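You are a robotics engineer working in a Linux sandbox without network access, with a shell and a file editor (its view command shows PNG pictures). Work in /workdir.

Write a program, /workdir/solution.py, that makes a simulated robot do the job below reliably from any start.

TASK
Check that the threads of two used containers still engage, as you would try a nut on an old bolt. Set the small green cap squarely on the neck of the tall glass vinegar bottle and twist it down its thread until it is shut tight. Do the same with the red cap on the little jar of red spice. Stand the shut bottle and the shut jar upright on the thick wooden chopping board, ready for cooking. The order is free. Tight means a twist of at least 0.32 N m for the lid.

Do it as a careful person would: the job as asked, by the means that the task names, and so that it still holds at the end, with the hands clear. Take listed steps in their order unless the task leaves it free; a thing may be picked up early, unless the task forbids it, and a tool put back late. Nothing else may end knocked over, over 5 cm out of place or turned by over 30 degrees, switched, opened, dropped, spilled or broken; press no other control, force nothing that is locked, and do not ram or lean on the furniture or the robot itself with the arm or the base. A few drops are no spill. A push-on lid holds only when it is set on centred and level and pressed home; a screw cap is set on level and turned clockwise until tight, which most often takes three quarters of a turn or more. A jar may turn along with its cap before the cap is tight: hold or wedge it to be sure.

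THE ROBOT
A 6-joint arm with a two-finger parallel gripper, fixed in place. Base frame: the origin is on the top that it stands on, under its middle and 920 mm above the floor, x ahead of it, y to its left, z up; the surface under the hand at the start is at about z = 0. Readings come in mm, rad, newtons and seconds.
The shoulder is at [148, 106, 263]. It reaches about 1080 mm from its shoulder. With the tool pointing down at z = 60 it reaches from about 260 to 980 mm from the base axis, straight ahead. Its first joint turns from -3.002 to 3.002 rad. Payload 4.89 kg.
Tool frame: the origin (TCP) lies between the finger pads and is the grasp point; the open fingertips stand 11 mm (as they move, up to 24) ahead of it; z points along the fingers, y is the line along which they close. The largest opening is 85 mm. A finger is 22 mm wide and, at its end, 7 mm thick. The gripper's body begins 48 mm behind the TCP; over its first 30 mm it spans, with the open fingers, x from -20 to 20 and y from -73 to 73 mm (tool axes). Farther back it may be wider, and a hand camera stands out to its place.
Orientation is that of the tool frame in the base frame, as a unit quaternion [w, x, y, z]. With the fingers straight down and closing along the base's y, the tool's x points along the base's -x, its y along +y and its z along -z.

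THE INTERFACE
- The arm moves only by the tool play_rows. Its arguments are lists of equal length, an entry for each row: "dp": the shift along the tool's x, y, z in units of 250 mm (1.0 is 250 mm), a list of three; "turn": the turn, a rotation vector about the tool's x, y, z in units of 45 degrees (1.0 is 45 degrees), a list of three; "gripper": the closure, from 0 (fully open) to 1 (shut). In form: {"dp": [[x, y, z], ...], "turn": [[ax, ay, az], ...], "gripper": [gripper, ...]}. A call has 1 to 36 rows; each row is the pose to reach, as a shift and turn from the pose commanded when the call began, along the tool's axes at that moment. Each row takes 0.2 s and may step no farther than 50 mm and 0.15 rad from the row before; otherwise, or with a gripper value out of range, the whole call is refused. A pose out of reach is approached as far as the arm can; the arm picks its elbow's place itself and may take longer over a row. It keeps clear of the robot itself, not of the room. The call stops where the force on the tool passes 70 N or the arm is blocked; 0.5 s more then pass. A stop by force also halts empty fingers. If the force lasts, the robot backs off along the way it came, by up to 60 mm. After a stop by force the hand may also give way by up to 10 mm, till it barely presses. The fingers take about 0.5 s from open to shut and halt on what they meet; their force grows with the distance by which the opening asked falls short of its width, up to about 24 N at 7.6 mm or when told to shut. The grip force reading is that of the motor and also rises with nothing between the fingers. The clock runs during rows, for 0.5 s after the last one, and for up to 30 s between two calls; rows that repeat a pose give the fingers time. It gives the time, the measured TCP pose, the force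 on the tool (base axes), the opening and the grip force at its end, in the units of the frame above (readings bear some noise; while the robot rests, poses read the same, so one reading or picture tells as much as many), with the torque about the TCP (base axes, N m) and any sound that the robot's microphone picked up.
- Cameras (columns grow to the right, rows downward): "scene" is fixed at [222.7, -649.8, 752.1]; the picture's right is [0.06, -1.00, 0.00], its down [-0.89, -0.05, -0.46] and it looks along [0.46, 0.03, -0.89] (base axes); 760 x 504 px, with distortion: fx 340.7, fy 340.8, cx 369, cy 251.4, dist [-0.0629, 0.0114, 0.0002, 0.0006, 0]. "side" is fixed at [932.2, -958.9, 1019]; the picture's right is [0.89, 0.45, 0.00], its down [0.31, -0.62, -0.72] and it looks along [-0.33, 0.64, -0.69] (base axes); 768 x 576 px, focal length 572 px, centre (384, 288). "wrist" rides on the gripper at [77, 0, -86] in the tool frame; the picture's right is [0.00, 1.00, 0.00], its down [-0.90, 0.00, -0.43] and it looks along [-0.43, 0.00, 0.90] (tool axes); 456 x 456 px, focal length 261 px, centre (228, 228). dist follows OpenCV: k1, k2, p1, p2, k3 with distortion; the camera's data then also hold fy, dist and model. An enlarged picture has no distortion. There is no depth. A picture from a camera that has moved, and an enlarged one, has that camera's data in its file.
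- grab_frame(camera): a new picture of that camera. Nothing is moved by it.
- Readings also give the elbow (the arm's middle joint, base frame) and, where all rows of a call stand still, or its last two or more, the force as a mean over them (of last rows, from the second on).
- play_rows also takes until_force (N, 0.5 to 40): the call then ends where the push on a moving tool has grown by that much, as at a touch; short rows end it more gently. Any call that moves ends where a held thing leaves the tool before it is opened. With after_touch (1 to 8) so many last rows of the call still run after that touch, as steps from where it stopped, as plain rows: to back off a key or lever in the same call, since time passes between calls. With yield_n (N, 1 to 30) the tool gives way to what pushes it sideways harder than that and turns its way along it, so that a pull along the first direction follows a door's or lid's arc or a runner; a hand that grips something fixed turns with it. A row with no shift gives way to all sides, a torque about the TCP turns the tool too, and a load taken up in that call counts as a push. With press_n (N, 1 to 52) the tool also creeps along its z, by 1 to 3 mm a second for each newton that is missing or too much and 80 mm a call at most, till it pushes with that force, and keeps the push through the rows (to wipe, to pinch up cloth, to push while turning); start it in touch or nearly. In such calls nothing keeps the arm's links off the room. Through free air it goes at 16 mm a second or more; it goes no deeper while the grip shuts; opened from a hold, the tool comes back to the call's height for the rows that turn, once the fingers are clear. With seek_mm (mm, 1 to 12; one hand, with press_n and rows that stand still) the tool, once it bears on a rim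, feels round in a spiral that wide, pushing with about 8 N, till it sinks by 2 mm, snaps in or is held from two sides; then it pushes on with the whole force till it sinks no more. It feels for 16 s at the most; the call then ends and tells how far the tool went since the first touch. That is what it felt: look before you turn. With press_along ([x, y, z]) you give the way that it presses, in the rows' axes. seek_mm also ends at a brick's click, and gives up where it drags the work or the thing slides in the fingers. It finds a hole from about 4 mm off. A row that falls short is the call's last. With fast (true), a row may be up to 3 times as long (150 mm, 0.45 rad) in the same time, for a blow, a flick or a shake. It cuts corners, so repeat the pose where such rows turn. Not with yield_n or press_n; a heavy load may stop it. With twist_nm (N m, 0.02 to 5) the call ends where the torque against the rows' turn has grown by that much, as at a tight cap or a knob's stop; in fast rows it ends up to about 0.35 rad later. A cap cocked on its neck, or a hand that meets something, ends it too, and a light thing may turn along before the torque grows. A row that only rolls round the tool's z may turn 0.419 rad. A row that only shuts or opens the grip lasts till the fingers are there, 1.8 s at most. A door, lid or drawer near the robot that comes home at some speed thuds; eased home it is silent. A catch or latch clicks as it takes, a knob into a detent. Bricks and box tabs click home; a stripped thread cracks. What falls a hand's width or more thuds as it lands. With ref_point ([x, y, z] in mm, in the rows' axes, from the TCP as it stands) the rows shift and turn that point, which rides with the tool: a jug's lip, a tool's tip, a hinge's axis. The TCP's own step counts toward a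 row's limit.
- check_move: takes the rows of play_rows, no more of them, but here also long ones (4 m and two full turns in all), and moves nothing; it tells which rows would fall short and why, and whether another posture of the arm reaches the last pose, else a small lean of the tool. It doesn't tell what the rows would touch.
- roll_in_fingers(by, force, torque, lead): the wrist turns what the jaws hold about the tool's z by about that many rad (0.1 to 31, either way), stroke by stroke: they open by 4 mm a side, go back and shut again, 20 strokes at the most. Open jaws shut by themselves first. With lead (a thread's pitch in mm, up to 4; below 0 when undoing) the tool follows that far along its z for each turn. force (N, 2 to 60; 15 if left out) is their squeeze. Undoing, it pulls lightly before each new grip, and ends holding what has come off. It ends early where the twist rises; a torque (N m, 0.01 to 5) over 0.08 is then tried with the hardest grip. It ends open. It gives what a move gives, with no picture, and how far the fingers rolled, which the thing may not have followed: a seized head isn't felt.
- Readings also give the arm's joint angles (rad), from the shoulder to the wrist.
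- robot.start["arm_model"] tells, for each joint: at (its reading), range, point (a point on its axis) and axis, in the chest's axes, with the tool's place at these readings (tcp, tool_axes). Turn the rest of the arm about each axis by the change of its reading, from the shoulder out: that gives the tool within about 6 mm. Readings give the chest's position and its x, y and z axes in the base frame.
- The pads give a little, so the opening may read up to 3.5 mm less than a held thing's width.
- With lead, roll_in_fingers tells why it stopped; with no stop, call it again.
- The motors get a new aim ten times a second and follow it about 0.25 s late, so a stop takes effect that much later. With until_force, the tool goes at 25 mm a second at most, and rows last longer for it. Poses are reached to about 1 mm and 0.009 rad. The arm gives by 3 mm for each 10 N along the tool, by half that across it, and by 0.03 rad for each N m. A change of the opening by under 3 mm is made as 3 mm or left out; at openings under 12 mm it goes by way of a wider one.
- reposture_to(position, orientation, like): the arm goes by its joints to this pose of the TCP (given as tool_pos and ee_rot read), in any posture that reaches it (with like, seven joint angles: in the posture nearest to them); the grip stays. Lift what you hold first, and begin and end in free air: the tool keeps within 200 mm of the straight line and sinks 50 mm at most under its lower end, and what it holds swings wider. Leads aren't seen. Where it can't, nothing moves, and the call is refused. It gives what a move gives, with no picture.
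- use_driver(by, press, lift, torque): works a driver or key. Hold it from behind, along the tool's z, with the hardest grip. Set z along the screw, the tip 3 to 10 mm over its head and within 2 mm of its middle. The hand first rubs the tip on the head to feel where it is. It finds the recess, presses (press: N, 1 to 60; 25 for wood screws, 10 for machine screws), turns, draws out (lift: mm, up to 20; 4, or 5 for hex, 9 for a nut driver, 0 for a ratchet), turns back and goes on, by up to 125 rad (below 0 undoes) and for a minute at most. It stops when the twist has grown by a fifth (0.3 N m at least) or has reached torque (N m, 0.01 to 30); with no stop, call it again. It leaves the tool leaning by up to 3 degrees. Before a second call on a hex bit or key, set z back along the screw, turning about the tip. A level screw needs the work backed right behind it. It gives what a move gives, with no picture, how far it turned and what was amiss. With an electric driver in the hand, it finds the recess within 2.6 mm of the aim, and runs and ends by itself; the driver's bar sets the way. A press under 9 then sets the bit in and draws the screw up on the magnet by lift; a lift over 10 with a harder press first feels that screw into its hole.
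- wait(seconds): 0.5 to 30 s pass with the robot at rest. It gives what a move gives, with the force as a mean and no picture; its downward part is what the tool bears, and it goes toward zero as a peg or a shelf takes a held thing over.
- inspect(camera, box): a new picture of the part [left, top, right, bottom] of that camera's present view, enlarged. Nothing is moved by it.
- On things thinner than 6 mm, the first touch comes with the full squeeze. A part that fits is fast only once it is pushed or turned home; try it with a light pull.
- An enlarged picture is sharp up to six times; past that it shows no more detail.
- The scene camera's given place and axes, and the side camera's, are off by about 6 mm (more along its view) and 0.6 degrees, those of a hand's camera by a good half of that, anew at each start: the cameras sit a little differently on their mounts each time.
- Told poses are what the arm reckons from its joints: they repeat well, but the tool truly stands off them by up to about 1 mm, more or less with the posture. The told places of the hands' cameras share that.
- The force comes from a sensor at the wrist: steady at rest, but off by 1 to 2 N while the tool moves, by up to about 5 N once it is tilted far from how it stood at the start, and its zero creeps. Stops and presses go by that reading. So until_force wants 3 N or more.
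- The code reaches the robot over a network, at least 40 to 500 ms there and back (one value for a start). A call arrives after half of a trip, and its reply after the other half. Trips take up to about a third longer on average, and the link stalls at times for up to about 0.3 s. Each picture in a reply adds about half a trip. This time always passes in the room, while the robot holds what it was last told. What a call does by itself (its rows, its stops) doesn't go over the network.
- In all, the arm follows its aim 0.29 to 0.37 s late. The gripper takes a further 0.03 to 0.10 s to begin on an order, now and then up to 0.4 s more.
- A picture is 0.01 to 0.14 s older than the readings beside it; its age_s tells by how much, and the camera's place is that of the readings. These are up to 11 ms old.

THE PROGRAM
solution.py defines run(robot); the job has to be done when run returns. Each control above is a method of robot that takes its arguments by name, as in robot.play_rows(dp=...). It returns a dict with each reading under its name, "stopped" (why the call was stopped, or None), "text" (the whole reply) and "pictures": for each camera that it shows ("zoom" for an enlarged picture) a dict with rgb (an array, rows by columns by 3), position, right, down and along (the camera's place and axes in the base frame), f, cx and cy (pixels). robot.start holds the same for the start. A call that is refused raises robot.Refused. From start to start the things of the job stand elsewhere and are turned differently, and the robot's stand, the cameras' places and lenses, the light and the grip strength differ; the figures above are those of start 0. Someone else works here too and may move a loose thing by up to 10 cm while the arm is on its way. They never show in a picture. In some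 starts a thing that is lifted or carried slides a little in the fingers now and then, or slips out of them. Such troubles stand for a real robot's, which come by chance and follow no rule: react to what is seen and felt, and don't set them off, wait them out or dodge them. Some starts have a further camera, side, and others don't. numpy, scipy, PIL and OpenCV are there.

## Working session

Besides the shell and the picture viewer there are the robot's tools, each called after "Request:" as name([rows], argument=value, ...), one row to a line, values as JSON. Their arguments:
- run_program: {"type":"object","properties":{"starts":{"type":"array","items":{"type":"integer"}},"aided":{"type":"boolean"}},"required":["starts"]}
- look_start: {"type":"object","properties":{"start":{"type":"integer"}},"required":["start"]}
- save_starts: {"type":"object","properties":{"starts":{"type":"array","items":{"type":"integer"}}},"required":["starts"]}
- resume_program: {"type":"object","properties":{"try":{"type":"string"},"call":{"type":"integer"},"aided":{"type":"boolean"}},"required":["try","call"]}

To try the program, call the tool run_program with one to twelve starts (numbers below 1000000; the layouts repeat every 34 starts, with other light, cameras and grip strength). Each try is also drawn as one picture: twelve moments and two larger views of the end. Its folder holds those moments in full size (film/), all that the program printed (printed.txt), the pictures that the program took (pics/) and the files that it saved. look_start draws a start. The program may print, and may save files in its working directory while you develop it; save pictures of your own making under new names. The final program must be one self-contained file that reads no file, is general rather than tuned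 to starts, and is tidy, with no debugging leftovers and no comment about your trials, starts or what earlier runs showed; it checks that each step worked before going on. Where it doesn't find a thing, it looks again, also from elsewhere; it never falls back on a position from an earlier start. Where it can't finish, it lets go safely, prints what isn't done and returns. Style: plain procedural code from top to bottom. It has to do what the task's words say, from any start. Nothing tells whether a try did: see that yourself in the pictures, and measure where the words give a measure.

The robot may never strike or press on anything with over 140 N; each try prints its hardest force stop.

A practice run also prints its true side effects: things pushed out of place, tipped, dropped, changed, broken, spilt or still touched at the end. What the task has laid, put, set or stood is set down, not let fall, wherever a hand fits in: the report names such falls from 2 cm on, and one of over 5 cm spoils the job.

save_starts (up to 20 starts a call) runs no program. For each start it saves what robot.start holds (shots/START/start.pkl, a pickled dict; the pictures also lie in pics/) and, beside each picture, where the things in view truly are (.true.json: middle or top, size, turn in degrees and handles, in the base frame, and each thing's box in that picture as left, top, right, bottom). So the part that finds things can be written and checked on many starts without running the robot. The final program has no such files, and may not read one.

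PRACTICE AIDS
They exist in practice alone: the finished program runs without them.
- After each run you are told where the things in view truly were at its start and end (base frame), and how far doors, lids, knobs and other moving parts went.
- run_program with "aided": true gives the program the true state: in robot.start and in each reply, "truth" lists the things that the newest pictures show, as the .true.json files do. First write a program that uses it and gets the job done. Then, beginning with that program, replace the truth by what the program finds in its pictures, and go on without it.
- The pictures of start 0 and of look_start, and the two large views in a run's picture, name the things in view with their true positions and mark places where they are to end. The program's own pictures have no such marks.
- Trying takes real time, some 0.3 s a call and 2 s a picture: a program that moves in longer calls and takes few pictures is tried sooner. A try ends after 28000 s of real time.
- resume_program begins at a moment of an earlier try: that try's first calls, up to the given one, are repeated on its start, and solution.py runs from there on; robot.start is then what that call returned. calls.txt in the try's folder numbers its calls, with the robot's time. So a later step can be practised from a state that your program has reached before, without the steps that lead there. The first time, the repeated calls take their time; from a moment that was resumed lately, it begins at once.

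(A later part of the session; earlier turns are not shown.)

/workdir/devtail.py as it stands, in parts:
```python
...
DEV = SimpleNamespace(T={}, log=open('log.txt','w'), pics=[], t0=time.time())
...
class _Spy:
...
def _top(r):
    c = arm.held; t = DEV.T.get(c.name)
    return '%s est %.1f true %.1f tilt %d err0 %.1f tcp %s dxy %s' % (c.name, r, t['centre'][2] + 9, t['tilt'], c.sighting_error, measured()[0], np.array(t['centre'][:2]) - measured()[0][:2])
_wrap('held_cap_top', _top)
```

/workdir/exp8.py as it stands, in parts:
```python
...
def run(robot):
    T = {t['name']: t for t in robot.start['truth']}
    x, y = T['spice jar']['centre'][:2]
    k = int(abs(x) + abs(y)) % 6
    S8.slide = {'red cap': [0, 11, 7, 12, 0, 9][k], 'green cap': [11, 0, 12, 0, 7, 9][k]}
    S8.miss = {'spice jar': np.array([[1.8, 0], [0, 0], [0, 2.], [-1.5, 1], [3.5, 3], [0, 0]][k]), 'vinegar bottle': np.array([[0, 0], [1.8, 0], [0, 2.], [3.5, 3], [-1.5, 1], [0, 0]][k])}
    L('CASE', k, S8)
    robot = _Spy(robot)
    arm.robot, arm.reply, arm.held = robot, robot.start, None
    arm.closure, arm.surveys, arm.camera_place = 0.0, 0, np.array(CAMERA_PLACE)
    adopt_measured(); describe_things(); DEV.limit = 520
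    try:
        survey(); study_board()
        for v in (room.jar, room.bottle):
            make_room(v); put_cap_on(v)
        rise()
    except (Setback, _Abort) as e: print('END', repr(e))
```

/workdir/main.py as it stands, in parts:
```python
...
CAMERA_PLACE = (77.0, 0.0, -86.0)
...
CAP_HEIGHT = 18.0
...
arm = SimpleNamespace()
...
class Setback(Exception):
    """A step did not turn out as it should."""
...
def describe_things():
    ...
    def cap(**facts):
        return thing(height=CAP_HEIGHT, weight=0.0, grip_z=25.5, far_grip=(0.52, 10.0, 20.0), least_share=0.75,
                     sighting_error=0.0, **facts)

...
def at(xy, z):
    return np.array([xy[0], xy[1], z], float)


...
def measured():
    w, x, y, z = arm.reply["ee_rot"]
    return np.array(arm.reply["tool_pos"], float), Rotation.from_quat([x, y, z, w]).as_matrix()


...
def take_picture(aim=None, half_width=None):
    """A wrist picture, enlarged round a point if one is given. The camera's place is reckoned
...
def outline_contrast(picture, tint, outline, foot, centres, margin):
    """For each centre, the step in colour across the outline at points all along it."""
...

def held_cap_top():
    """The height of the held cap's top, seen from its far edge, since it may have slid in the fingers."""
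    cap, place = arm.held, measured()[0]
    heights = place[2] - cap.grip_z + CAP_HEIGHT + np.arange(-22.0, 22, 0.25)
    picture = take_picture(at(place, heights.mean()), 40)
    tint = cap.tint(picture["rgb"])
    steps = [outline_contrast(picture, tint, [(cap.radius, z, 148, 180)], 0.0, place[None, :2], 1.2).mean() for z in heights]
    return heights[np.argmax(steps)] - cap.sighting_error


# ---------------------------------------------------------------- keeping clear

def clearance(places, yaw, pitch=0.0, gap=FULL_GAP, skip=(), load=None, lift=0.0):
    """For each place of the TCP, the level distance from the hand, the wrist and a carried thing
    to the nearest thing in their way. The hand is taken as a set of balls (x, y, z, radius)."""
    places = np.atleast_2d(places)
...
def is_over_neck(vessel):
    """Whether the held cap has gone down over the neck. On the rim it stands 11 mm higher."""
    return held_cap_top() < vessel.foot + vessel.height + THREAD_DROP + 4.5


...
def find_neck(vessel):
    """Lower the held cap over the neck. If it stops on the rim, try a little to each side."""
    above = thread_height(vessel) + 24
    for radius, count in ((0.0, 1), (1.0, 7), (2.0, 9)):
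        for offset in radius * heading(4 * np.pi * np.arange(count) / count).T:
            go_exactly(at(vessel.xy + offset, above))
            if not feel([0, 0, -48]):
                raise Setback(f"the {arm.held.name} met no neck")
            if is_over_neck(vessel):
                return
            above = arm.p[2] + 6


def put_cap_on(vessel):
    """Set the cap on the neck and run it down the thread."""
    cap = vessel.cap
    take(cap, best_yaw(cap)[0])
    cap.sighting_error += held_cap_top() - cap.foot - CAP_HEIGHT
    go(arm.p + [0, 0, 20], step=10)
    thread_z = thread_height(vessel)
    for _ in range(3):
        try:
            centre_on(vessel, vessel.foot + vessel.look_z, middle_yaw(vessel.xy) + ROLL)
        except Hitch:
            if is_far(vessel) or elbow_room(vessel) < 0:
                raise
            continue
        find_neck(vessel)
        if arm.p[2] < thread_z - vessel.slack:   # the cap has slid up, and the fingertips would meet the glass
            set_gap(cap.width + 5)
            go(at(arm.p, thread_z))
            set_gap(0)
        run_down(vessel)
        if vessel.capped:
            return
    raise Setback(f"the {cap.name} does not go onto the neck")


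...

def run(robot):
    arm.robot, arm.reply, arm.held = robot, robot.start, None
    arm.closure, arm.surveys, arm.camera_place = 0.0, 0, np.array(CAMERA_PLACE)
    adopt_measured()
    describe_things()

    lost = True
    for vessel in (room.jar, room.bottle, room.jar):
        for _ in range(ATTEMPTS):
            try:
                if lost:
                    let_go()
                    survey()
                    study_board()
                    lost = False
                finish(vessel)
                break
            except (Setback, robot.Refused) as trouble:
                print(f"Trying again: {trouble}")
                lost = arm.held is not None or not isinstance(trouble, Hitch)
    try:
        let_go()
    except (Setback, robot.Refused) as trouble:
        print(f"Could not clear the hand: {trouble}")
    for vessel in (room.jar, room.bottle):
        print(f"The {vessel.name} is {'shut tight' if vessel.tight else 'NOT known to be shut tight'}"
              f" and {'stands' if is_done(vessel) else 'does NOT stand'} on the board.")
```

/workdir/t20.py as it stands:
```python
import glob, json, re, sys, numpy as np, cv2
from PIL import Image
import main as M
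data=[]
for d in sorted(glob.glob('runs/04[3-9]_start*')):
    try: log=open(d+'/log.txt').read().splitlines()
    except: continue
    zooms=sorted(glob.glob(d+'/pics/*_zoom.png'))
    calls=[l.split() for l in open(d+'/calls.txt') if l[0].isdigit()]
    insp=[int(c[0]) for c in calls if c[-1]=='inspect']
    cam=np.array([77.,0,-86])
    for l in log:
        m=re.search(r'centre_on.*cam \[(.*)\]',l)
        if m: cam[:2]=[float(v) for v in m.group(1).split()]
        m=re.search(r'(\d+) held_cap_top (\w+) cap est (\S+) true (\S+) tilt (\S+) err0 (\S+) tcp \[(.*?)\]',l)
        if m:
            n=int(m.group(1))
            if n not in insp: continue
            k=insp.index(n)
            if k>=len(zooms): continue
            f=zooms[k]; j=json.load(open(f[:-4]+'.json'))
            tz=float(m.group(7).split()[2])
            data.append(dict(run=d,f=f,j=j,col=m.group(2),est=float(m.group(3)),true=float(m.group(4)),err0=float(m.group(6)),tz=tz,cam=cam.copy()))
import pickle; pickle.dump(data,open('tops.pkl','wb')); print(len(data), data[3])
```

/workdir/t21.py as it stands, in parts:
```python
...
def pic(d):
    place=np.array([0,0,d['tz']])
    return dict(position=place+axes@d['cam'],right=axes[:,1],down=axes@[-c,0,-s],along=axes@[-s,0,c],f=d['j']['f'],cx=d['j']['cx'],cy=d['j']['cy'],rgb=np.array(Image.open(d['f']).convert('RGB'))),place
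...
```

```bash
cd /workdir && python - <<'EOF'
import glob,re,collections
C=collections.Counter()
for d in sorted(glob.glob('runs/0[23][0-9]_start*')):
    if int(d[5:8])<25: continue
    try: log=open(d+'/log.txt').read().splitlines()
    except: continue
    n=None
    for l in log:
        m=re.search(r'centre_on (spice|vineg).* e(\[.*?\])',l)
        if m: n=0; who=m.group(1); e=m.group(2)
        elif n is not None and ' feel ' in l: n+=1
        elif n is not None and ('run_down' in l or 'SETBACK' in l):
            C[who,n]+=1
            if n>1: print(d,who,n,e,l[:60])
            n=None
print(sorted(C.items()))
EOF
./lg 9 'centre_on|feel|run_down|held_cap' 130 | head -60
```

```text
runs/025_start1 spice 4 [-0.2 -0.5]  174 68 run_down True true [668.0, 4.0, 50.0] t0 cap [668.0,
runs/025_start15 vineg 2 [-0.3  1. ]  185 57 run_down True true [704.0, -23.0, 117.0] t0 cap [704
runs/025_start27 vineg 3 [-0.2  0.3]  170 62 run_down True true [811.0, -67.0, 117.0] t0 cap [811
runs/025_start32 vineg 4 [-0.2 -0.8]  162 67 run_down True true [757.0, 39.0, 117.0] t0 cap [757.
runs/025_start9 vineg 7 [-0.   0.1]  279 78 run_down False true [703.0, -71.0, 119.0] t7 cap [71
runs/025_start9 vineg 7 [-0.2  0.5]  458 119 run_down False true [703.0, -50.0, 118.0] t7 cap [7
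runs/025_start9 vineg 7 [ 0.1 -0.4]  652 168 run_down False true [715.0, -62.0, 117.0] t0 cap [7
runs/025_start9 vineg 7 [ 0.5 -0.1]  840 213 run_down False true [706.0, -68.0, 118.0] t6 cap [7
runs/028_start13 spice 2 [ 0.7 -0.4]  181 55 run_down True true [846.0, 11.0, 50.0] t0 cap [846.0
runs/028_start6 spice 5 [-0.3  0.3]  249 76 run_down True true [636.0, -158.0, 50.0] t0 cap [636
runs/028_start7 spice 2 [-0.5 -0.7]  385 75 run_down True true [670.0, 13.0, 50.0] t0 cap [670.0
runs/029_start13 spice 2 [ 0.3 -0.3]  166 65 run_down True true [847.0, 10.0, 50.0] t0 cap [847.0
runs/029_start3 spice 7 [ 0.4 -0.1]  206 86 run_down True true [426.0, -9.0, 50.0] t0 cap [426.0
runs/029_start6 spice 2 [-0.1  0.1]  162 62 run_down True true [637.0, -158.0, 50.0] t0 cap [637
runs/030_start33 vineg 2 [-0.6 -0. ]  851 224 run_down True true [852.0, 10.0, 117.0] t0 cap [852
runs/030_start34 vineg 2 [-0.2  0.2]  938 222 run_down True true [850.0, -10.0, 117.0] t0 cap [85
runs/030_start35 vineg 2 [ 0.  -1.2] 1255 289 run_down True true [850.0, 10.0, 117.0] t0 cap [850
runs/030_start37 vineg 3 [-0.2 -0.9]  984 226 run_down True true [850.0, 12.0, 117.0] t0 cap [850
[(('spice', 1), 35), (('spice', 2), 4), (('spice', 4), 1), (('spice', 5), 1), (('spice', 7), 1), (('vineg', 0), 1), (('vineg', 1), 34), (('vineg', 2), 4), (('vineg', 3), 2), (('vineg', 4), 1), (('vineg', 7), 4)]
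 91 30 centre_on red c [530. -50.3] e[0. -0.3] cam [76.2 -1.3]
 111 38 held_cap_top red cap est 15.4 true 18 tilt 1 err0 0 tcp [529. -50.5 25.6] dxy [0. 0.5]
 158 52 centre_on spice [497.3 81.1] e[0.3 0.1] cam [76.5 -1.4]
 173 57 feel True [497.5 82.2 134. ] F [0, -0.3, 0.6]
 175 58 held_cap_top red cap est 118.9 true 118 tilt 0 err0 -2.6 tcp [497.5 82.2 134. ] dxy [-0.5 -0.2]
 194 63 feel True [498.2 83.9 134.3] F [0.5, -0.6, 0.5]
 196 64 held_cap_top red cap est 119.2 true 118 tilt 0 err0 -2.6 tcp [498.2 83.9 134.3] dxy [-0.2 0.1]
 209 67 feel True [497.1 83.3 134.4] F [0.1, -0.4, 0.4]
 212 68 held_cap_top red cap est 119.3 true 118 tilt 0 err0 -2.6 tcp [497.1 83.3 134.4] dxy [-1.1 -0.3]
 232 73 feel True [497. 83. 134.4] F [0.1, -0.4, -0.1]
 233 74 held_cap_top red cap est 119.3 true 118 tilt 0 err0 -2.6 tcp [497. 83. 134.4] dxy [-1. 0.]
 245 77 feel True [498. 82.4 134.6] F [0.2, -0.4, -0.2]
 248 78 held_cap_top red cap est 119.2 true 118 tilt 0 err0 -2.6 tcp [498. 82.4 134.6] dxy [-1. 0.6]
 265 83 feel True [498. 84.7 134.2] F [-0.3, -0.3, 0.3]
 269 84 held_cap_top red cap est 119.1 true 118 tilt 0 err0 -2.6 tcp [498. 84.7 134.2] dxy [-1. 0.3]
 280 87 feel True [496.5 84.1 133.5] F [0.1, -0.6, 0.6]
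 282 88 held_cap_top red cap est 120.2 true 118 tilt 2 err0 -2.6 tcp [496.5 84.1 133.5] dxy [-1.5 0.9]
 291 90 feel True [497. 81.7 132.8] F [0.2, 0, 0.5]
 292 91 held_cap_top red cap est 119.5 true 118 tilt 2 err0 -2.6 tcp [497. 81.7 132.8] dxy [-2. 0.3]
 310 96 feel True [499.1 84.1 133.7] F [0.1, -0.9, 0]
 312 97 held_cap_top red cap est 120.3 true 119 tilt 2 err0 -2.6 tcp [499.1 84.1 133.7] dxy [-2.1 0.9]
 330 102 feel True [497.1 85. 133.5] F [0.1, -0.5, 0.4]
 332 103 held_cap_top red cap est 120.2 true 118 tilt 2 err0 -2.6 tcp [497.1 85. 133.5] dxy [-2.1 1. ]
 348 108 feel True [495.3 83.3 133.4] F [0.2, -0.4, -0.1]
 350 109 held_cap_top red cap est 120.1 true 118 tilt 2 err0 -2.6 tcp [495.3 83.3 133.4] dxy [-1.3 0.7]
 367 114 feel True [496.8 81.4 132.6] F [0.3, -0.5, 0.5]
 368 115 held_cap_top red cap est 119.2 true 118 tilt 2 err0 -2.6 tcp [496.8 81.4 132.6] dxy [-1.8 0.6]
 386 120 feel True [499.5 82.4 133.9] F [0.4, -0.6, 0.5]
 387 121 held_cap_top red cap est 120.6 true 119 tilt 2 err0 -2.6 tcp [499.5 82.4 133.9] dxy [-1.5 0.6]
 405 126 feel True [499.1 84.9 133.3] F [0.3, -1, -1.2]
 407 127 held_cap_top red cap est 120.5 true 118 tilt 1 err0 -2.6 tcp [499.1 84.9 133.3] dxy [-2.1 1.1]
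 424 132 feel True [495.7 85. 133.1] F [0.3, -0.9, 0.1]
 426 133 held_cap_top red cap est 120.2 true 118 tilt 0 err0 -2.6 tcp [495.7 85. 133.1] dxy [-1.7 1. ]
 440 138 feel True [496.2 82.4 133.2] F [0.6, 0.3, 0.6]
 442 139 held_cap_top red cap est 120.3 true 118 tilt 1 err0 -2.6 tcp [496.2 82.4 133.2] dxy [-2.2 0.6]
 459 144 feel True [497.7 80.8 132.8] F [0.4, -0.6, 0.6]
 460 145 held_cap_top red cap est 120 true 118 tilt 0 err0 -2.6 tcp [497.7 80.8 132.8] dxy [-1.7 1.2]
 487 149 held_cap_top red cap est 105.6 true 104 tilt 0 err0 -2.6 tcp [499.1 80.9 118.7] dxy [-1.1 -0.9]
 497 153 run_down True true [497, 80, 50] t0 cap [497, 80, 95] t0 turned 247
 567 173 feel True [589.7 -69.7 228.9] F [-0.3, -0.8, -6.3]
 647 187 centre_on green [780.1 -50. ] e[0.1 -0. ] cam [76.1 -1.2]
 679 194 held_cap_top green cap est 15.1 true 18 tilt 0 err0 0 tcp [780.6 -50.5 25.1] dxy [-0.6 0.5]
 766 208 centre_on vineg [586.6 -70. ] e[0.6 -0. ] cam [77.3 -1.3]
 796 213 feel True [587.2 -68.6 270.7] F [-0.4, -0.4, 0.2]
 799 214 held_cap_top green cap est 250.6 true 251 tilt 0 err0 -2.9 tcp [587.2 -68.6 270.7] dxy [0.8 -0.4]
 831 219 feel True [588.5 -68. 270.8] F [0.5, -0.1, 0.4]
 834 220 held_cap_top green cap est 250.7 true 251 tilt 0 err0 -2.9 tcp [588.5 -68. 270.8] dxy [0.5 0. ]
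 865 225 feel True [586.5 -68. 270.6] F [0.2, -0.6, -0.2]
 867 226 held_cap_top green cap est 250.5 true 251 tilt 0 err0 -2.9 tcp [586.5 -68. 270.6] dxy [0.5 0. ]
 895 231 feel True [586.3 -67.8 270.7] F [0.2, -0.5, 0.1]
 899 232 held_cap_top green cap est 250.6 true 251 tilt 0 err0 -2.9 tcp [586.3 -67.8 270.7] dxy [-0.3 -0.2]
 929 237 feel True [587.4 -68.6 270.6] F [0.4, -0.8, 0.6]
 931 238 held_cap_top green cap est 250.5 true 251 tilt 0 err0 -2.9 tcp [587.4 -68.6 270.6] dxy [0.6 -0.4]
 962 243 feel True [586.9 -67.1 270.8] F [-0.1, -1.2, 0.2]
 964 244 held_cap_top green cap est 250.7 true 251 tilt 0 err0 -2.9 tcp [586.9 -67.1 270.8] dxy [0.1 0.1]
 990 249 feel True [586. -67.3 270.8] F [0, -1, 0.5]
 993 250 held_cap_top green cap est 250.7 true 251 tilt 0 err0 -2.9 tcp [586. -67.3 270.8] dxy [0. 0.3]
1024 255 feel True [586.2 -69.5 259.1] F [-0.7, -0.3, -0.4]
1027 256 held_cap_top green cap est 239 true 240 tilt 0 err0 -2.9 tcp [586.2 -69.5 259.1] dxy [-0.2 -0.5]
1090 260 held_cap_top green cap est 235.7 true 237 tilt 0 err0 -2.9 tcp [586.5 -70. 256.3] dxy [0.5 0. ]
```

```bash
cd /workdir && python - <<'EOF'
import glob,re,collections,numpy as np
Z={0:[],1:[]}
for d in sorted(glob.glob('runs/0[23][0-9]_start*')):
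    if int(d[5:8])<28: continue
    try: log=open(d+'/log.txt').read().splitlines()
    except: continue
    run=[]
    for l in log+['x']:
        m=re.search(r'move +\[(.*?)\] yaw \S+ F \[(.*?)\] Mz',l)
        if m:
            z=float(m.group(1).split()[2]); f=float(m.group(2).split(',')[2])
            if f>44: run.append(z)
        elif run and '!!' not in l:
            Z[int(run[0]>150)].append((min(run),np.median(run),max(run))); run=[]
for k,v in Z.items():
    v=np.array(v); print(k,len(v),np.percentile(v,[0,5,50,95,100],axis=0).round(1))
EOF
grep -h -E "tool_pos" runs/039_start115/calls.txt | head -2
```

```text
0 31 [[53.9 54.2 54.5]
 [54.  54.3 54.6]
 [54.6 54.9 55.3]
 [55.  55.4 56.1]
 [56.4 57.  57.8]]
1 29 [[186.1 186.2 186.6]
 [186.4 186.5 186.7]
 [187.3 187.5 187.8]
 [187.8 188.  188.3]
 [187.9 188.7 189.8]]
```

```bash
cd /workdir && python - <<'EOF'
s = open('main.py').read()
old = s[s.index('def held_cap_top():'):s.index('# ---------------------------------------------------------------- keeping clear')]
new = '''def held_cap_top():
    """The height of the held cap's top, which may have slid in the fingers. It is seen from its far
    edge: the outermost step in colour, since glare makes further steps inside."""
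    cap, place = arm.held, measured()[0]
    heights = place[2] - cap.grip_z + CAP_HEIGHT + np.arange(-22.0, 22, 0.25)
    picture = take_picture(at(place, heights.mean()), 40)
    tint = np.maximum(cap.tint(picture["rgb"]), 0)
    steps = np.array([np.median(outline_contrast(picture, tint, [(cap.radius, z, 140, 180)], 0.0, place[None, :2], 0.8))
                      for z in heights])
    if steps.max() < 0.03:
        raise Setback(f"the {cap.name} does not show in the fingers")
    return heights[steps > 0.33 * steps.max()].max() - cap.sighting_error


'''
s = s.replace(old, new)
s = s.replace('''    """Lower the held cap over the neck. If it stops on the rim, try a little to each side."""''',
 '''    """Lower the held cap over the neck. If it stops on the rim, try a little to each side."""''')
s = s.replace('''            above = arm.p[2] + 6


def put_cap_on''', '''            above = arm.p[2] + 6
    raise Setback(f"the {arm.held.name} stays on the rim")


def put_cap_on''')
open('main.py', 'w').write(s)
EOF
cat > t23.py <<'EOF'
from t21 import *
from collections import defaultdict
R=defaultdict(list); mx=defaultdict(list)
for d in data:
    p,place=pic(d); r,tint=(19.6,M.redness) if d['col']=='red' else (15.8,M.greenness)
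    H=place[2]-7.5+np.arange(-22,22,.25); t=np.maximum(tint(p['rgb']),0)
    st=np.array([np.median(M.outline_contrast(p,t,[(r,z,140,180)],0,place[None,:2],.8)) for z in H])
    h=H[st>.33*st.max()].max()
    R[d['run'][5:],d['col']].append(h-d['true']); mx[d['col']].append((st.max(), st[H>h+3].max()/st.max(), st[(H>h-2)].max()/st.max()))
E=np.concatenate([np.array(v)[1:]-v[0] for v in R.values() if len(v)>1]); print(E.min(),E.max(),E.mean(),E.std())
for k,v in mx.items(): print(k,np.percentile(v,[0,5,50,95,100],axis=0).round(2))
EOF
python t23.py
```

```text
-2.1999999999999886 1.0 -0.8869047619047599 0.8281069100193321
red [[0.25 0.   0.43]
 [0.31 0.   0.46]
 [0.35 0.02 1.  ]
 [0.42 0.05 1.  ]
 [0.45 0.06 1.  ]]
green [[0.15 0.   0.68]
 [0.15 0.   1.  ]
 [0.18 0.   1.  ]
 [0.35 0.   1.  ]
 [0.38 0.   1.  ]]
```

```bash
cd /workdir && sed -i 's/heights\[steps > 0.33 \* steps.max()\]/heights[steps > steps.max() \/ 4]/; s/if steps.max() < 0.03:/if steps.max() < 0.04:/' main.py && grep -n "steps.max" main.py && python - <<'EOF'
s=open('exp8.py').read()
s=s[:s.index("    robot = _Spy(robot)")]+"    DEV.limit = 1100\n    _run9(robot)\n"
s=s.replace("def run(robot):","_run9 = run\ndef run(robot):")
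open('exp9.py','w').write(s)
EOF
./mke exp9.py
```

```text
609:    if steps.max() < 0.04:
611:    return heights[steps > steps.max() / 4].max() - cap.sighting_error
```

Request:
run_program(starts=[20,9,11,27,13,7], aided=true)

```text
start 20: the program ran to its end; ended at 673 s after 431 calls; force stops 0; side effects: none; picture: runs/044_start20/film.png
truly, at the start (base frame, mm): vinegar bottle middle [871.0, 30.0, 117.0], turned -78.0 degrees; spice jar middle [644.0, 62.0, 50.0], turned -104.0 degrees; chopping board middle [472.0, -460.0, 20.0], turned 180.0 degrees; lid middle [580.0, -100.0, 9.0], turned 180.0 degrees; peeled potato middle [619.0, -340.0, 63.0], turned -161.0 degrees; lid middle [830.0, -100.0, 9.0], turned 180.0 degrees
truly, at the end (base frame, mm): vinegar bottle middle [403.0, -302.0, 157.0], turned -140.0 degrees; spice jar middle [504.0, -288.0, 90.0], turned 131.0 degrees; chopping board middle [472.0, -461.0, 20.0], turned -180.0 degrees; lid middle [403.0, -302.0, 268.0], turned -107.0 degrees; lid middle [504.0, -288.0, 135.0], turned -47.0 degrees; peeled potato middle [618.0, -341.0, 63.0], turned -161.0 degrees; glass water bowl middle [482.0, -461.0, 83.0], turned -180.0 degrees
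truly, parts that move: cloth drawer slides from 0 (shut) to 350 (open) mm: 0 at the start, 0 to 0 on the way, 0 at the end
Trying again: the red cap stays on the rim
The spice jar is shut tight and stands on the board.
The vinegar bottle is shut tight and stands on the board.

start 9: the program ran to its end; ended at 728 s after 453 calls; force stops 0; side effects: none; picture: runs/044_start9/film.png
truly, at the start (base frame, mm): vinegar bottle middle [708.0, -61.0, 117.0], turned 69.0 degrees; spice jar middle [497.0, 81.0, 50.0], turned 126.0 degrees; chopping board middle [422.0, -410.0, 20.0], turned 180.0 degrees
truly, at the end (base frame, mm): vinegar bottle middle [356.0, -256.0, 157.0], turned 9.0 degrees; spice jar middle [466.0, -239.0, 90.0], turned -15.0 degrees; chopping board middle [421.0, -412.0, 20.0], turned -180.0 degrees; lid middle [356.0, -256.0, 268.0], turned -12.0 degrees; lid middle [466.0, -239.0, 135.0], turned -125.0 degrees; peeled potato middle [568.0, -292.0, 63.0], turned -161.0 degrees; glass water bowl middle [431.0, -412.0, 83.0], turned -180.0 degrees
Trying again: the green cap slipped out of the fingers
The spice jar is shut tight and stands on the board.
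The vinegar bottle is shut tight and stands on the board.

start 11: the program ran to its end; ended at 517 s after 359 calls; force stops 0; side effects: none; picture: runs/044_start11/film.png
truly, at the start (base frame, mm): vinegar bottle middle [789.0, -9.0, 117.0], turned 53.0 degrees; spice jar middle [573.0, -185.0, 50.0], turned -62.0 degrees; chopping board middle [422.0, -460.0, 20.0], turned 180.0 degrees; glass water bowl middle [432.0, -460.0, 83.0], turned -180.0 degrees; potato middle [95.0, -448.0, 88.0], turned -85.0 degrees; potato middle [84.0, -375.0, 72.0], turned 136.0 degrees
truly, at the end (base frame, mm): vinegar bottle middle [345.0, -302.0, 157.0], turned -10.0 degrees; spice jar middle [463.0, -288.0, 90.0], turned 160.0 degrees; chopping board middle [421.0, -463.0, 20.0], turned -180.0 degrees; lid middle [345.0, -302.0, 268.0], turned -29.0 degrees; lid middle [463.0, -288.0, 135.0], turned 6.0 degrees; peeled potato middle [570.0, -345.0, 63.0], turned -161.0 degrees; glass water bowl middle [431.0, -463.0, 83.0], turned -180.0 degrees
The spice jar is shut tight and stands on the board.
The vinegar bottle is shut tight and stands on the board.

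start 27: the program ran to its end; ended at 684 s after 470 calls; force stops 0; side effects: none; picture: runs/044_start27/film.png
truly, at the start (base frame, mm): vinegar bottle middle [811.0, -65.0, 117.0], turned -157.0 degrees; spice jar middle [484.0, 29.0, 50.0], turned -149.0 degrees; chopping board middle [372.0, -410.0, 20.0], turned 180.0 degrees; peeled potato middle [519.0, -290.0, 63.0], turned -161.0 degrees; glass water bowl middle [382.0, -410.0, 83.0], turned 180.0 degrees; lid middle [480.0, -50.0, 9.0], turned 180.0 degrees
truly, at the end (base frame, mm): vinegar bottle middle [301.0, -254.0, 157.0], turned 141.0 degrees; spice jar middle [408.0, -238.0, 90.0], turned 67.0 degrees; chopping board middle [371.0, -413.0, 20.0], turned -180.0 degrees; lid middle [301.0, -254.0, 268.0], turned 7.0 degrees; lid middle [408.0, -238.0, 135.0], turned -126.0 degrees; peeled potato middle [517.0, -293.0, 63.0], turned -161.0 degrees; glass water bowl middle [381.0, -413.0, 83.0], turned -180.0 degrees
truly, parts that move: cloth drawer slides from 0 (shut) to 350 (open) mm: 0 at the start, 0 to 0 on the way, 0 at the end
Trying again: the green cap stays on the rim
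The spice jar is shut tight and stands on the board.
The vinegar bottle is shut tight and stands on the board.

start 13: the program ran to its end; ended at 605 s after 429 calls; force stops 0; side effects: none; picture: runs/044_start13/film.png
truly, at the start (base frame, mm): vinegar bottle middle [1027.0, -16.0, 117.0], turned 85.0 degrees; spice jar middle [844.0, 12.0, 50.0], turned -18.0 degrees; chopping board middle [422.0, -460.0, 20.0], turned 180.0 degrees; lid middle [530.0, -100.0, 9.0], turned 180.0 degrees; peeled potato middle [569.0, -340.0, 63.0], turned -161.0 degrees
truly, at the end (base frame, mm): vinegar bottle middle [345.0, -303.0, 157.0], turned 28.0 degrees; spice jar middle [456.0, -290.0, 90.0], turned -143.0 degrees; chopping board middle [422.0, -461.0, 20.0], turned -180.0 degrees; lid middle [345.0, -303.0, 268.0], turned -6.0 degrees; lid middle [456.0, -290.0, 135.0], turned -47.0 degrees; peeled potato middle [568.0, -341.0, 63.0], turned -161.0 degrees; glass water bowl middle [432.0, -461.0, 83.0], turned -180.0 degrees
Trying again: the red cap stays on the rim
The spice jar is shut tight and stands on the board.
The vinegar bottle is shut tight and stands on the board.

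start 7: the program ran to its end; ended at 717 s after 513 calls; force stops 0; side effects: none; picture: runs/044_start7/film.png
truly, at the start (base frame, mm): vinegar bottle middle [940.0, -45.0, 117.0], turned -65.0 degrees; spice jar middle [824.0, -2.0, 50.0], turned 133.0 degrees; chopping board middle [422.0, -460.0, 20.0], turned 180.0 degrees; glass water bowl middle [432.0, -460.0, 83.0], turned -180.0 degrees; potato middle [95.0, -448.0, 88.0], turned -85.0 degrees; potato middle [84.0, -375.0, 72.0], turned 136.0 degrees; potato middle [43.0, -475.0, 77.0], turned 123.0 degrees; peeled potato middle [569.0, -340.0, 63.0], turned -161.0 degrees; potato middle [-6.0, -397.0, 83.0], turned -88.0 degrees; large glass bowl middle [16.0, -408.0, 59.0], turned 180.0 degrees; potato middle [11.0, -361.0, 34.0], turned -175.0 degrees; potato middle [18.0, -430.0, 34.0], turned 171.0 degrees
truly, at the end (base frame, mm): vinegar bottle middle [356.0, -303.0, 157.0], turned -128.0 degrees; spice jar middle [457.0, -289.0, 90.0], turned 9.0 degrees; chopping board middle [421.0, -461.0, 20.0], turned -180.0 degrees; lid middle [356.0, -303.0, 268.0], turned -12.0 degrees; lid middle [457.0, -289.0, 135.0], turned -49.0 degrees; peeled potato middle [568.0, -341.0, 63.0], turned -161.0 degrees; glass water bowl middle [432.0, -461.0, 83.0], turned -180.0 degrees
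Trying again: the red cap stays on the rim
The spice jar is shut tight and stands on the board.
The vinegar bottle is shut tight and stands on the board.
```

```bash
cd /workdir && for s in 20 9 11 27 13 7; do echo == $s; ./lg $s 'run_down|tighten|SETB|feel_for|examine|!!' 150 | grep -v -E 'centre_on SETB|hover_over SETB|put_cap_on SETB'; ./lg $s held_cap | awk '{e=$7-$9; if (NR>1 && $7>60) {if (e<mn||mn=="") mn=e; if (e>mx||mx=="") mx=e}} END {print "err", mn, mx}'; done
```

```text
== 20
 662 213 run_down True true [645, 62, 50] t0 cap [645, 62, 95] t0 turned 246
1006 278 tighten true [515, -223, 50] t0 cap [515, -223, 95] t0 turned 270 t=426
1307 370 run_down True true [875, 33, 117] t0 cap [875, 33, 228] t0 turned 247
1374 398 tighten true [876, 32, 117] t0 cap [876, 32, 228] t0 turned 269 t=611
err -1.2 0.4
== 9
 466 143 run_down True true [499, 80, 50] t0 cap [499, 80, 95] t0 turned 247
 859 210 tighten true [478, -175, 50] t0 cap [478, -175, 95] t0 turned 270 t=332
1138 !! 273 time_s: 442.9 | tool_pos: [780.2, -50.2, 183.1] | ee_rot: [-0.002, -0.024, 1, -0.002] | ft_force: [-0.1, -0.3, -1] | moment: [0.04, -0.03,
1138 273 move SETBACK Setback the green cap slipped out of the fingers
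1138 273 locate SETBACK Setback the green cap slipped out of the fingers
1275 297 examine green [780.8 -48.3] e[0.8 1.7] axis None true {'centre': [780, -50, 9], 'tilt': 0, 'yaw': 174}
1293 301 examine green [781.1 -48.6] e[1.1 1.4] axis None true {'centre': [780, -50, 9], 'tilt': 0, 'yaw': 174}
1852 398 run_down True true [587, -50, 117] t0 cap [587, -50, 228] t0 turned 249
1992 425 tighten true [587, -51, 117] t0 cap [587, -51, 228] t0 turned 270 t=674
err -1.8 0.4
== 11
 379 129 run_down True true [573, -185, 50] t0 cap [573, -185, 95] t0 turned 246
 717 194 tighten true [476, -225, 50] t0 cap [476, -225, 95] t0 turned 270 t=270
1017 298 run_down True true [789, -8, 117] t0 cap [789, -8, 228] t0 turned 247
1081 326 tighten true [789, -8, 117] t0 cap [789, -8, 228] t0 turned 270 t=459
err -4.4 -1.9
== 27
 363 125 run_down True true [484, 27, 50] t0 cap [484, 27, 95] t0 turned 246
 738 191 tighten true [421, -176, 50] t0 cap [421, -176, 95] t0 turned 270 t=269
1845 407 run_down True true [850, 49, 117] t0 cap [850, 49, 228] t0 turned 250
1989 435 tighten true [851, 48, 117] t0 cap [851, 48, 228] t0 turned 270 t=621
err -1.7 -0.5
== 13
 589 206 run_down True true [847, 11, 50] t0 cap [847, 11, 95] t0 turned 246
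 923 273 tighten true [478, -223, 50] t0 cap [478, -223, 95] t0 turned 270 t=374
1364 369 run_down True true [850, 11, 117] t0 cap [850, 11, 228] t0 turned 252
1504 396 tighten true [851, 10, 117] t0 cap [851, 10, 228] t0 turned 269 t=550
err -2.3 -0.9
== 7
1009 235 run_down True true [651, 13, 50] t0 cap [651, 13, 95] t0 turned 245
1353 298 tighten true [466, -224, 50] t0 cap [466, -224, 95] t0 turned 270 t=416
2018 451 run_down True true [850, 9, 117] t0 cap [850, 9, 228] t0 turned 251
2160 480 tighten true [850, 8, 117] t0 cap [850, 8, 228] t0 turned 270 t=660
err -1.2 0.8
```

```bash
cd /workdir && ./lg 11 held_cap 150; python t20.py >/dev/null; python t23.py
```

```text
 105 40 held_cap_top red cap est 19.1 true 18 tilt 0 err0 0 tcp [530.1 -100. 25.6] dxy [-0.1 0. ]
 174 60 held_cap_top red cap est 115.9 true 118 tilt 0 err0 1.1 tcp [573.2 -182.4 133. ] dxy [-0.2 -0.6]
 193 66 held_cap_top red cap est 116.1 true 118 tilt 0 err0 1.1 tcp [574.3 -182.8 133.2] dxy [0.7 -0.2]
 210 72 held_cap_top red cap est 115.9 true 118 tilt 1 err0 1.1 tcp [572.6 -181. 133. ] dxy [0.4 0. ]
 228 78 held_cap_top red cap est 116 true 118 tilt 0 err0 1.1 tcp [572.1 -182.7 133.1] dxy [-0.1 -0.3]
 244 84 held_cap_top red cap est 116 true 118 tilt 0 err0 1.1 tcp [574.1 -182.7 133.1] dxy [-0.1 -0.3]
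 252 87 held_cap_top red cap est 116 true 118 tilt 0 err0 1.1 tcp [574.1 -181.8 133.1] dxy [-0.1 -0.2]
 269 93 held_cap_top red cap est 116.1 true 118 tilt 0 err0 1.1 tcp [571.8 -182.3 133.2] dxy [0.2 -0.7]
 284 99 held_cap_top red cap est 116 true 118 tilt 0 err0 1.1 tcp [572.4 -183.3 133.1] dxy [0.6 -0.7]
 299 105 held_cap_top red cap est 116.1 true 118 tilt 0 err0 1.1 tcp [575.1 -181.8 133.2] dxy [-0.1 -0.2]
 314 111 held_cap_top red cap est 116.1 true 118 tilt 0 err0 1.1 tcp [572.4 -180.3 133.2] dxy [0.6 -0.7]
 324 115 held_cap_top red cap est 115.9 true 118 tilt 0 err0 1.1 tcp [571. -181.8 133. ] dxy [0. -0.2]
 342 121 held_cap_top red cap est 104.5 true 107 tilt 0 err0 1.1 tcp [572.7 -184.5 121.6] dxy [0.3 -0.5]
 371 125 held_cap_top red cap est 102 true 104 tilt 0 err0 1.1 tcp [572.9 -185. 118.6] dxy [0.1 0. ]
 846 235 held_cap_top green cap est 17.9 true 18 tilt 0 err0 0 tcp [780.7 -99.4 26.7] dxy [-0.7 -0.6]
 888 253 held_cap_top green cap est 247.2 true 251 tilt 0 err0 -0.1 tcp [789.2 -6.5 271.1] dxy [1.8 -0.5]
 903 259 held_cap_top green cap est 247.2 true 251 tilt 0 err0 -0.1 tcp [790.8 -7.3 271.2] dxy [1.2 -0.7]
 918 265 held_cap_top green cap est 247.2 true 251 tilt 0 err0 -0.1 tcp [789.2 -6.4 271.1] dxy [1.8 -0.6]
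 930 269 held_cap_top green cap est 247.2 true 251 tilt 0 err0 -0.1 tcp [788.1 -7.3 271.2] dxy [0.9 -0.7]
 944 275 held_cap_top green cap est 247.4 true 251 tilt 0 err0 -0.1 tcp [790.3 -7.1 271.4] dxy [1.7 -0.9]
 959 281 held_cap_top green cap est 247.2 true 251 tilt 0 err0 -0.1 tcp [789.2 -5.9 271.1] dxy [0.8 -1.1]
 967 284 held_cap_top green cap est 247.1 true 251 tilt 0 err0 -0.1 tcp [788. -6.2 271. ] dxy [1. -0.8]
 984 290 held_cap_top green cap est 235.6 true 240 tilt 0 err0 -0.1 tcp [788.4 -7.5 259.5] dxy [1.6 -1.5]
1009 294 held_cap_top green cap est 232.9 true 237 tilt 0 err0 -0.1 tcp [788.5 -7.3 256.9] dxy [1.5 0.3]
-4.199999999999999 1.0 -0.9287878787878783 0.9107224416796822
red [[0.23 0.   0.39]
 [0.27 0.   0.46]
 [0.33 0.02 1.  ]
 [0.41 0.05 1.  ]
 [0.45 0.07 1.  ]]
green [[0.14 0.   0.67]
 [0.15 0.   0.75]
 [0.18 0.   1.  ]
 [0.35 0.   1.  ]
 [0.39 0.   1.  ]]
```

```bash
cd /workdir && for s in 11 13 27 20; do ./lg $s 'centre_on' 150; echo; done
```

```text
 87 32 centre_on red c [530. -99.6] e[-0. 0.4] cam [70.9 1.5]
 156 54 centre_on spice [572.9 -184.4] e[-0.1 0.6] cam [72.4 1.1]
 829 227 centre_on green [780.3 -99.7] e[0.3 0.3] cam [71. 1.9]
 879 249 centre_on vineg [789. -8.7] e[-0. 0.3] cam [73.5 1. ]

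 81 30 centre_on red c [530.1 -100. ] e[0.1 -0. ] cam [80.6 -0.3]
 138 49 centre_on spice [844.8 11.8] e[0.8 -0.2] cam [81.6 -0.4]
 488 175 centre_on red c [530.6 -89.7] e[-0.4 0.3] cam [80.6 -0.2]
 535 192 centre_on spice [845. 11.7] e[1. -0.3] cam [81.6 -0.3]
1138 330 centre_on green [780.1 -100.3] e[0.1 -0.3] cam [79.8 -1.2]
1231 349 centre_on vineg [849.9 9.4] e[-0.1 0.4] cam [81.4 -0.2]

 92 33 centre_on red c [479.5 -51.3] e[-0.5 -1.3] cam [77.4 -0.3]
 157 53 centre_on spice [483.7 28.3] e[-0.3 -0.7] cam [78. -0.8]
 965 245 centre_on green [729.8 -50.5] e[-0.2 -0.5] cam [77.8 -0.6]
1054 263 centre_on vineg [849.8 49.8] e[-0.2 0.8] cam [79.4 -0.5]
1654 375 centre_on green [710.8 -50.4] e[-0.2 0.6] cam [78.5 -0.6]
1746 394 centre_on vineg [849.7 49.8] e[-0.3 0.8] cam [79.4 -0.6]

 95 31 centre_on red c [580.2 -99.3] e[0.2 0.7] cam [74.2 0.6]
 155 50 centre_on spice [644. 62.8] e[0. 0.8] cam [74.4 0.6]
 551 182 centre_on red c [569.3 -89.8] e[0.3 1.2] cam [74.2 0.7]
 602 199 centre_on spice [643.9 62.9] e[-0.1 0.9] cam [74.4 0.6]
1125 310 centre_on green [830.3 -99. ] e[0.3 1. ] cam [76.2 -0.3]
1188 332 centre_on vineg [871.2 30.7] e[0.2 0.7] cam [75.2 0.6]
```

```bash
cd /workdir && python - <<'EOF'
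s = open('main.py').read()
s = s.replace('''                     sighting_error=0.0, **facts)''', '''                     camera_place=np.array(CAMERA_PLACE), **facts)''')
s = s.replace('''    cap, place = arm.held, measured()[0]
    heights = place[2] - cap.grip_z + CAP_HEIGHT + np.arange(-22.0, 22, 0.25)
    picture = take_picture(at(place, heights.mean()), 40)
''', '''    cap, (place, axes) = arm.held, measured()
    heights = place[2] - cap.grip_z + CAP_HEIGHT + np.arange(-22.0, 22, 0.25)
    picture = take_picture(at(place, heights.mean()), 40)
    picture["position"] = place + axes @ cap.camera_place
''')
s = s.replace('''    return heights[steps > steps.max() / 4].max() - cap.sighting_error
''', '''    return heights[steps > steps.max() / 4].max()


def gauge_held_cap():
    """Fit the camera's height to a cap that has just been gripped where it lies."""
    cap = arm.held
    cap.camera_place = arm.camera_place.copy()
    cap.camera_place[2] += held_cap_top() - cap.foot - CAP_HEIGHT
''')
s = s.replace('''    cap.sighting_error += held_cap_top() - cap.foot - CAP_HEIGHT
''', '''    gauge_held_cap()
''')
s = s.replace("THREAD_DROP + 4.5", "THREAD_DROP + 5")
open('main.py', 'w').write(s)
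d = open('devtail.py').read()
d = d.replace("c.sighting_error", "c.camera_place[2] + 86")
open('devtail.py', 'w').write(d)
EOF
grep -n "sighting_error" main.py; ./mk; sed -n 596,625p main.py
```

```text
    light = np.median(sample(picture, picture["rgb"].max(2), far_half), axis=0)
    return np.median(light[16:]) < 0.75 * light[:12].max()


def held_cap_top():
    """The height of the held cap's top, which may have slid in the fingers. It is seen from its far
    edge: the outermost step in colour, since glare makes further steps inside."""
    cap, (place, axes) = arm.held, measured()
    heights = place[2] - cap.grip_z + CAP_HEIGHT + np.arange(-22.0, 22, 0.25)
    picture = take_picture(at(place, heights.mean()), 40)
    picture["position"] = place + axes @ cap.camera_place
    tint = np.maximum(cap.tint(picture["rgb"]), 0)
    steps = np.array([np.median(outline_contrast(picture, tint, [(cap.radius, z, 140, 180)], 0.0, place[None, :2], 0.8))
                      for z in heights])
    if steps.max() < 0.04:
        raise Setback(f"the {cap.name} does not show in the fingers")
    return heights[steps > steps.max() / 4].max()


def gauge_held_cap():
    """Fit the camera's height to a cap that has just been gripped where it lies."""
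    cap = arm.held
    cap.camera_place = arm.camera_place.copy()
    cap.camera_place[2] += held_cap_top() - cap.foot - CAP_HEIGHT


# ---------------------------------------------------------------- keeping clear

def clearance(places, yaw, pitch=0.0, gap=FULL_GAP, skip=(), load=None, lift=0.0):
    """For each place of the TCP, the level distance from the hand, the wrist and a carried thing
```

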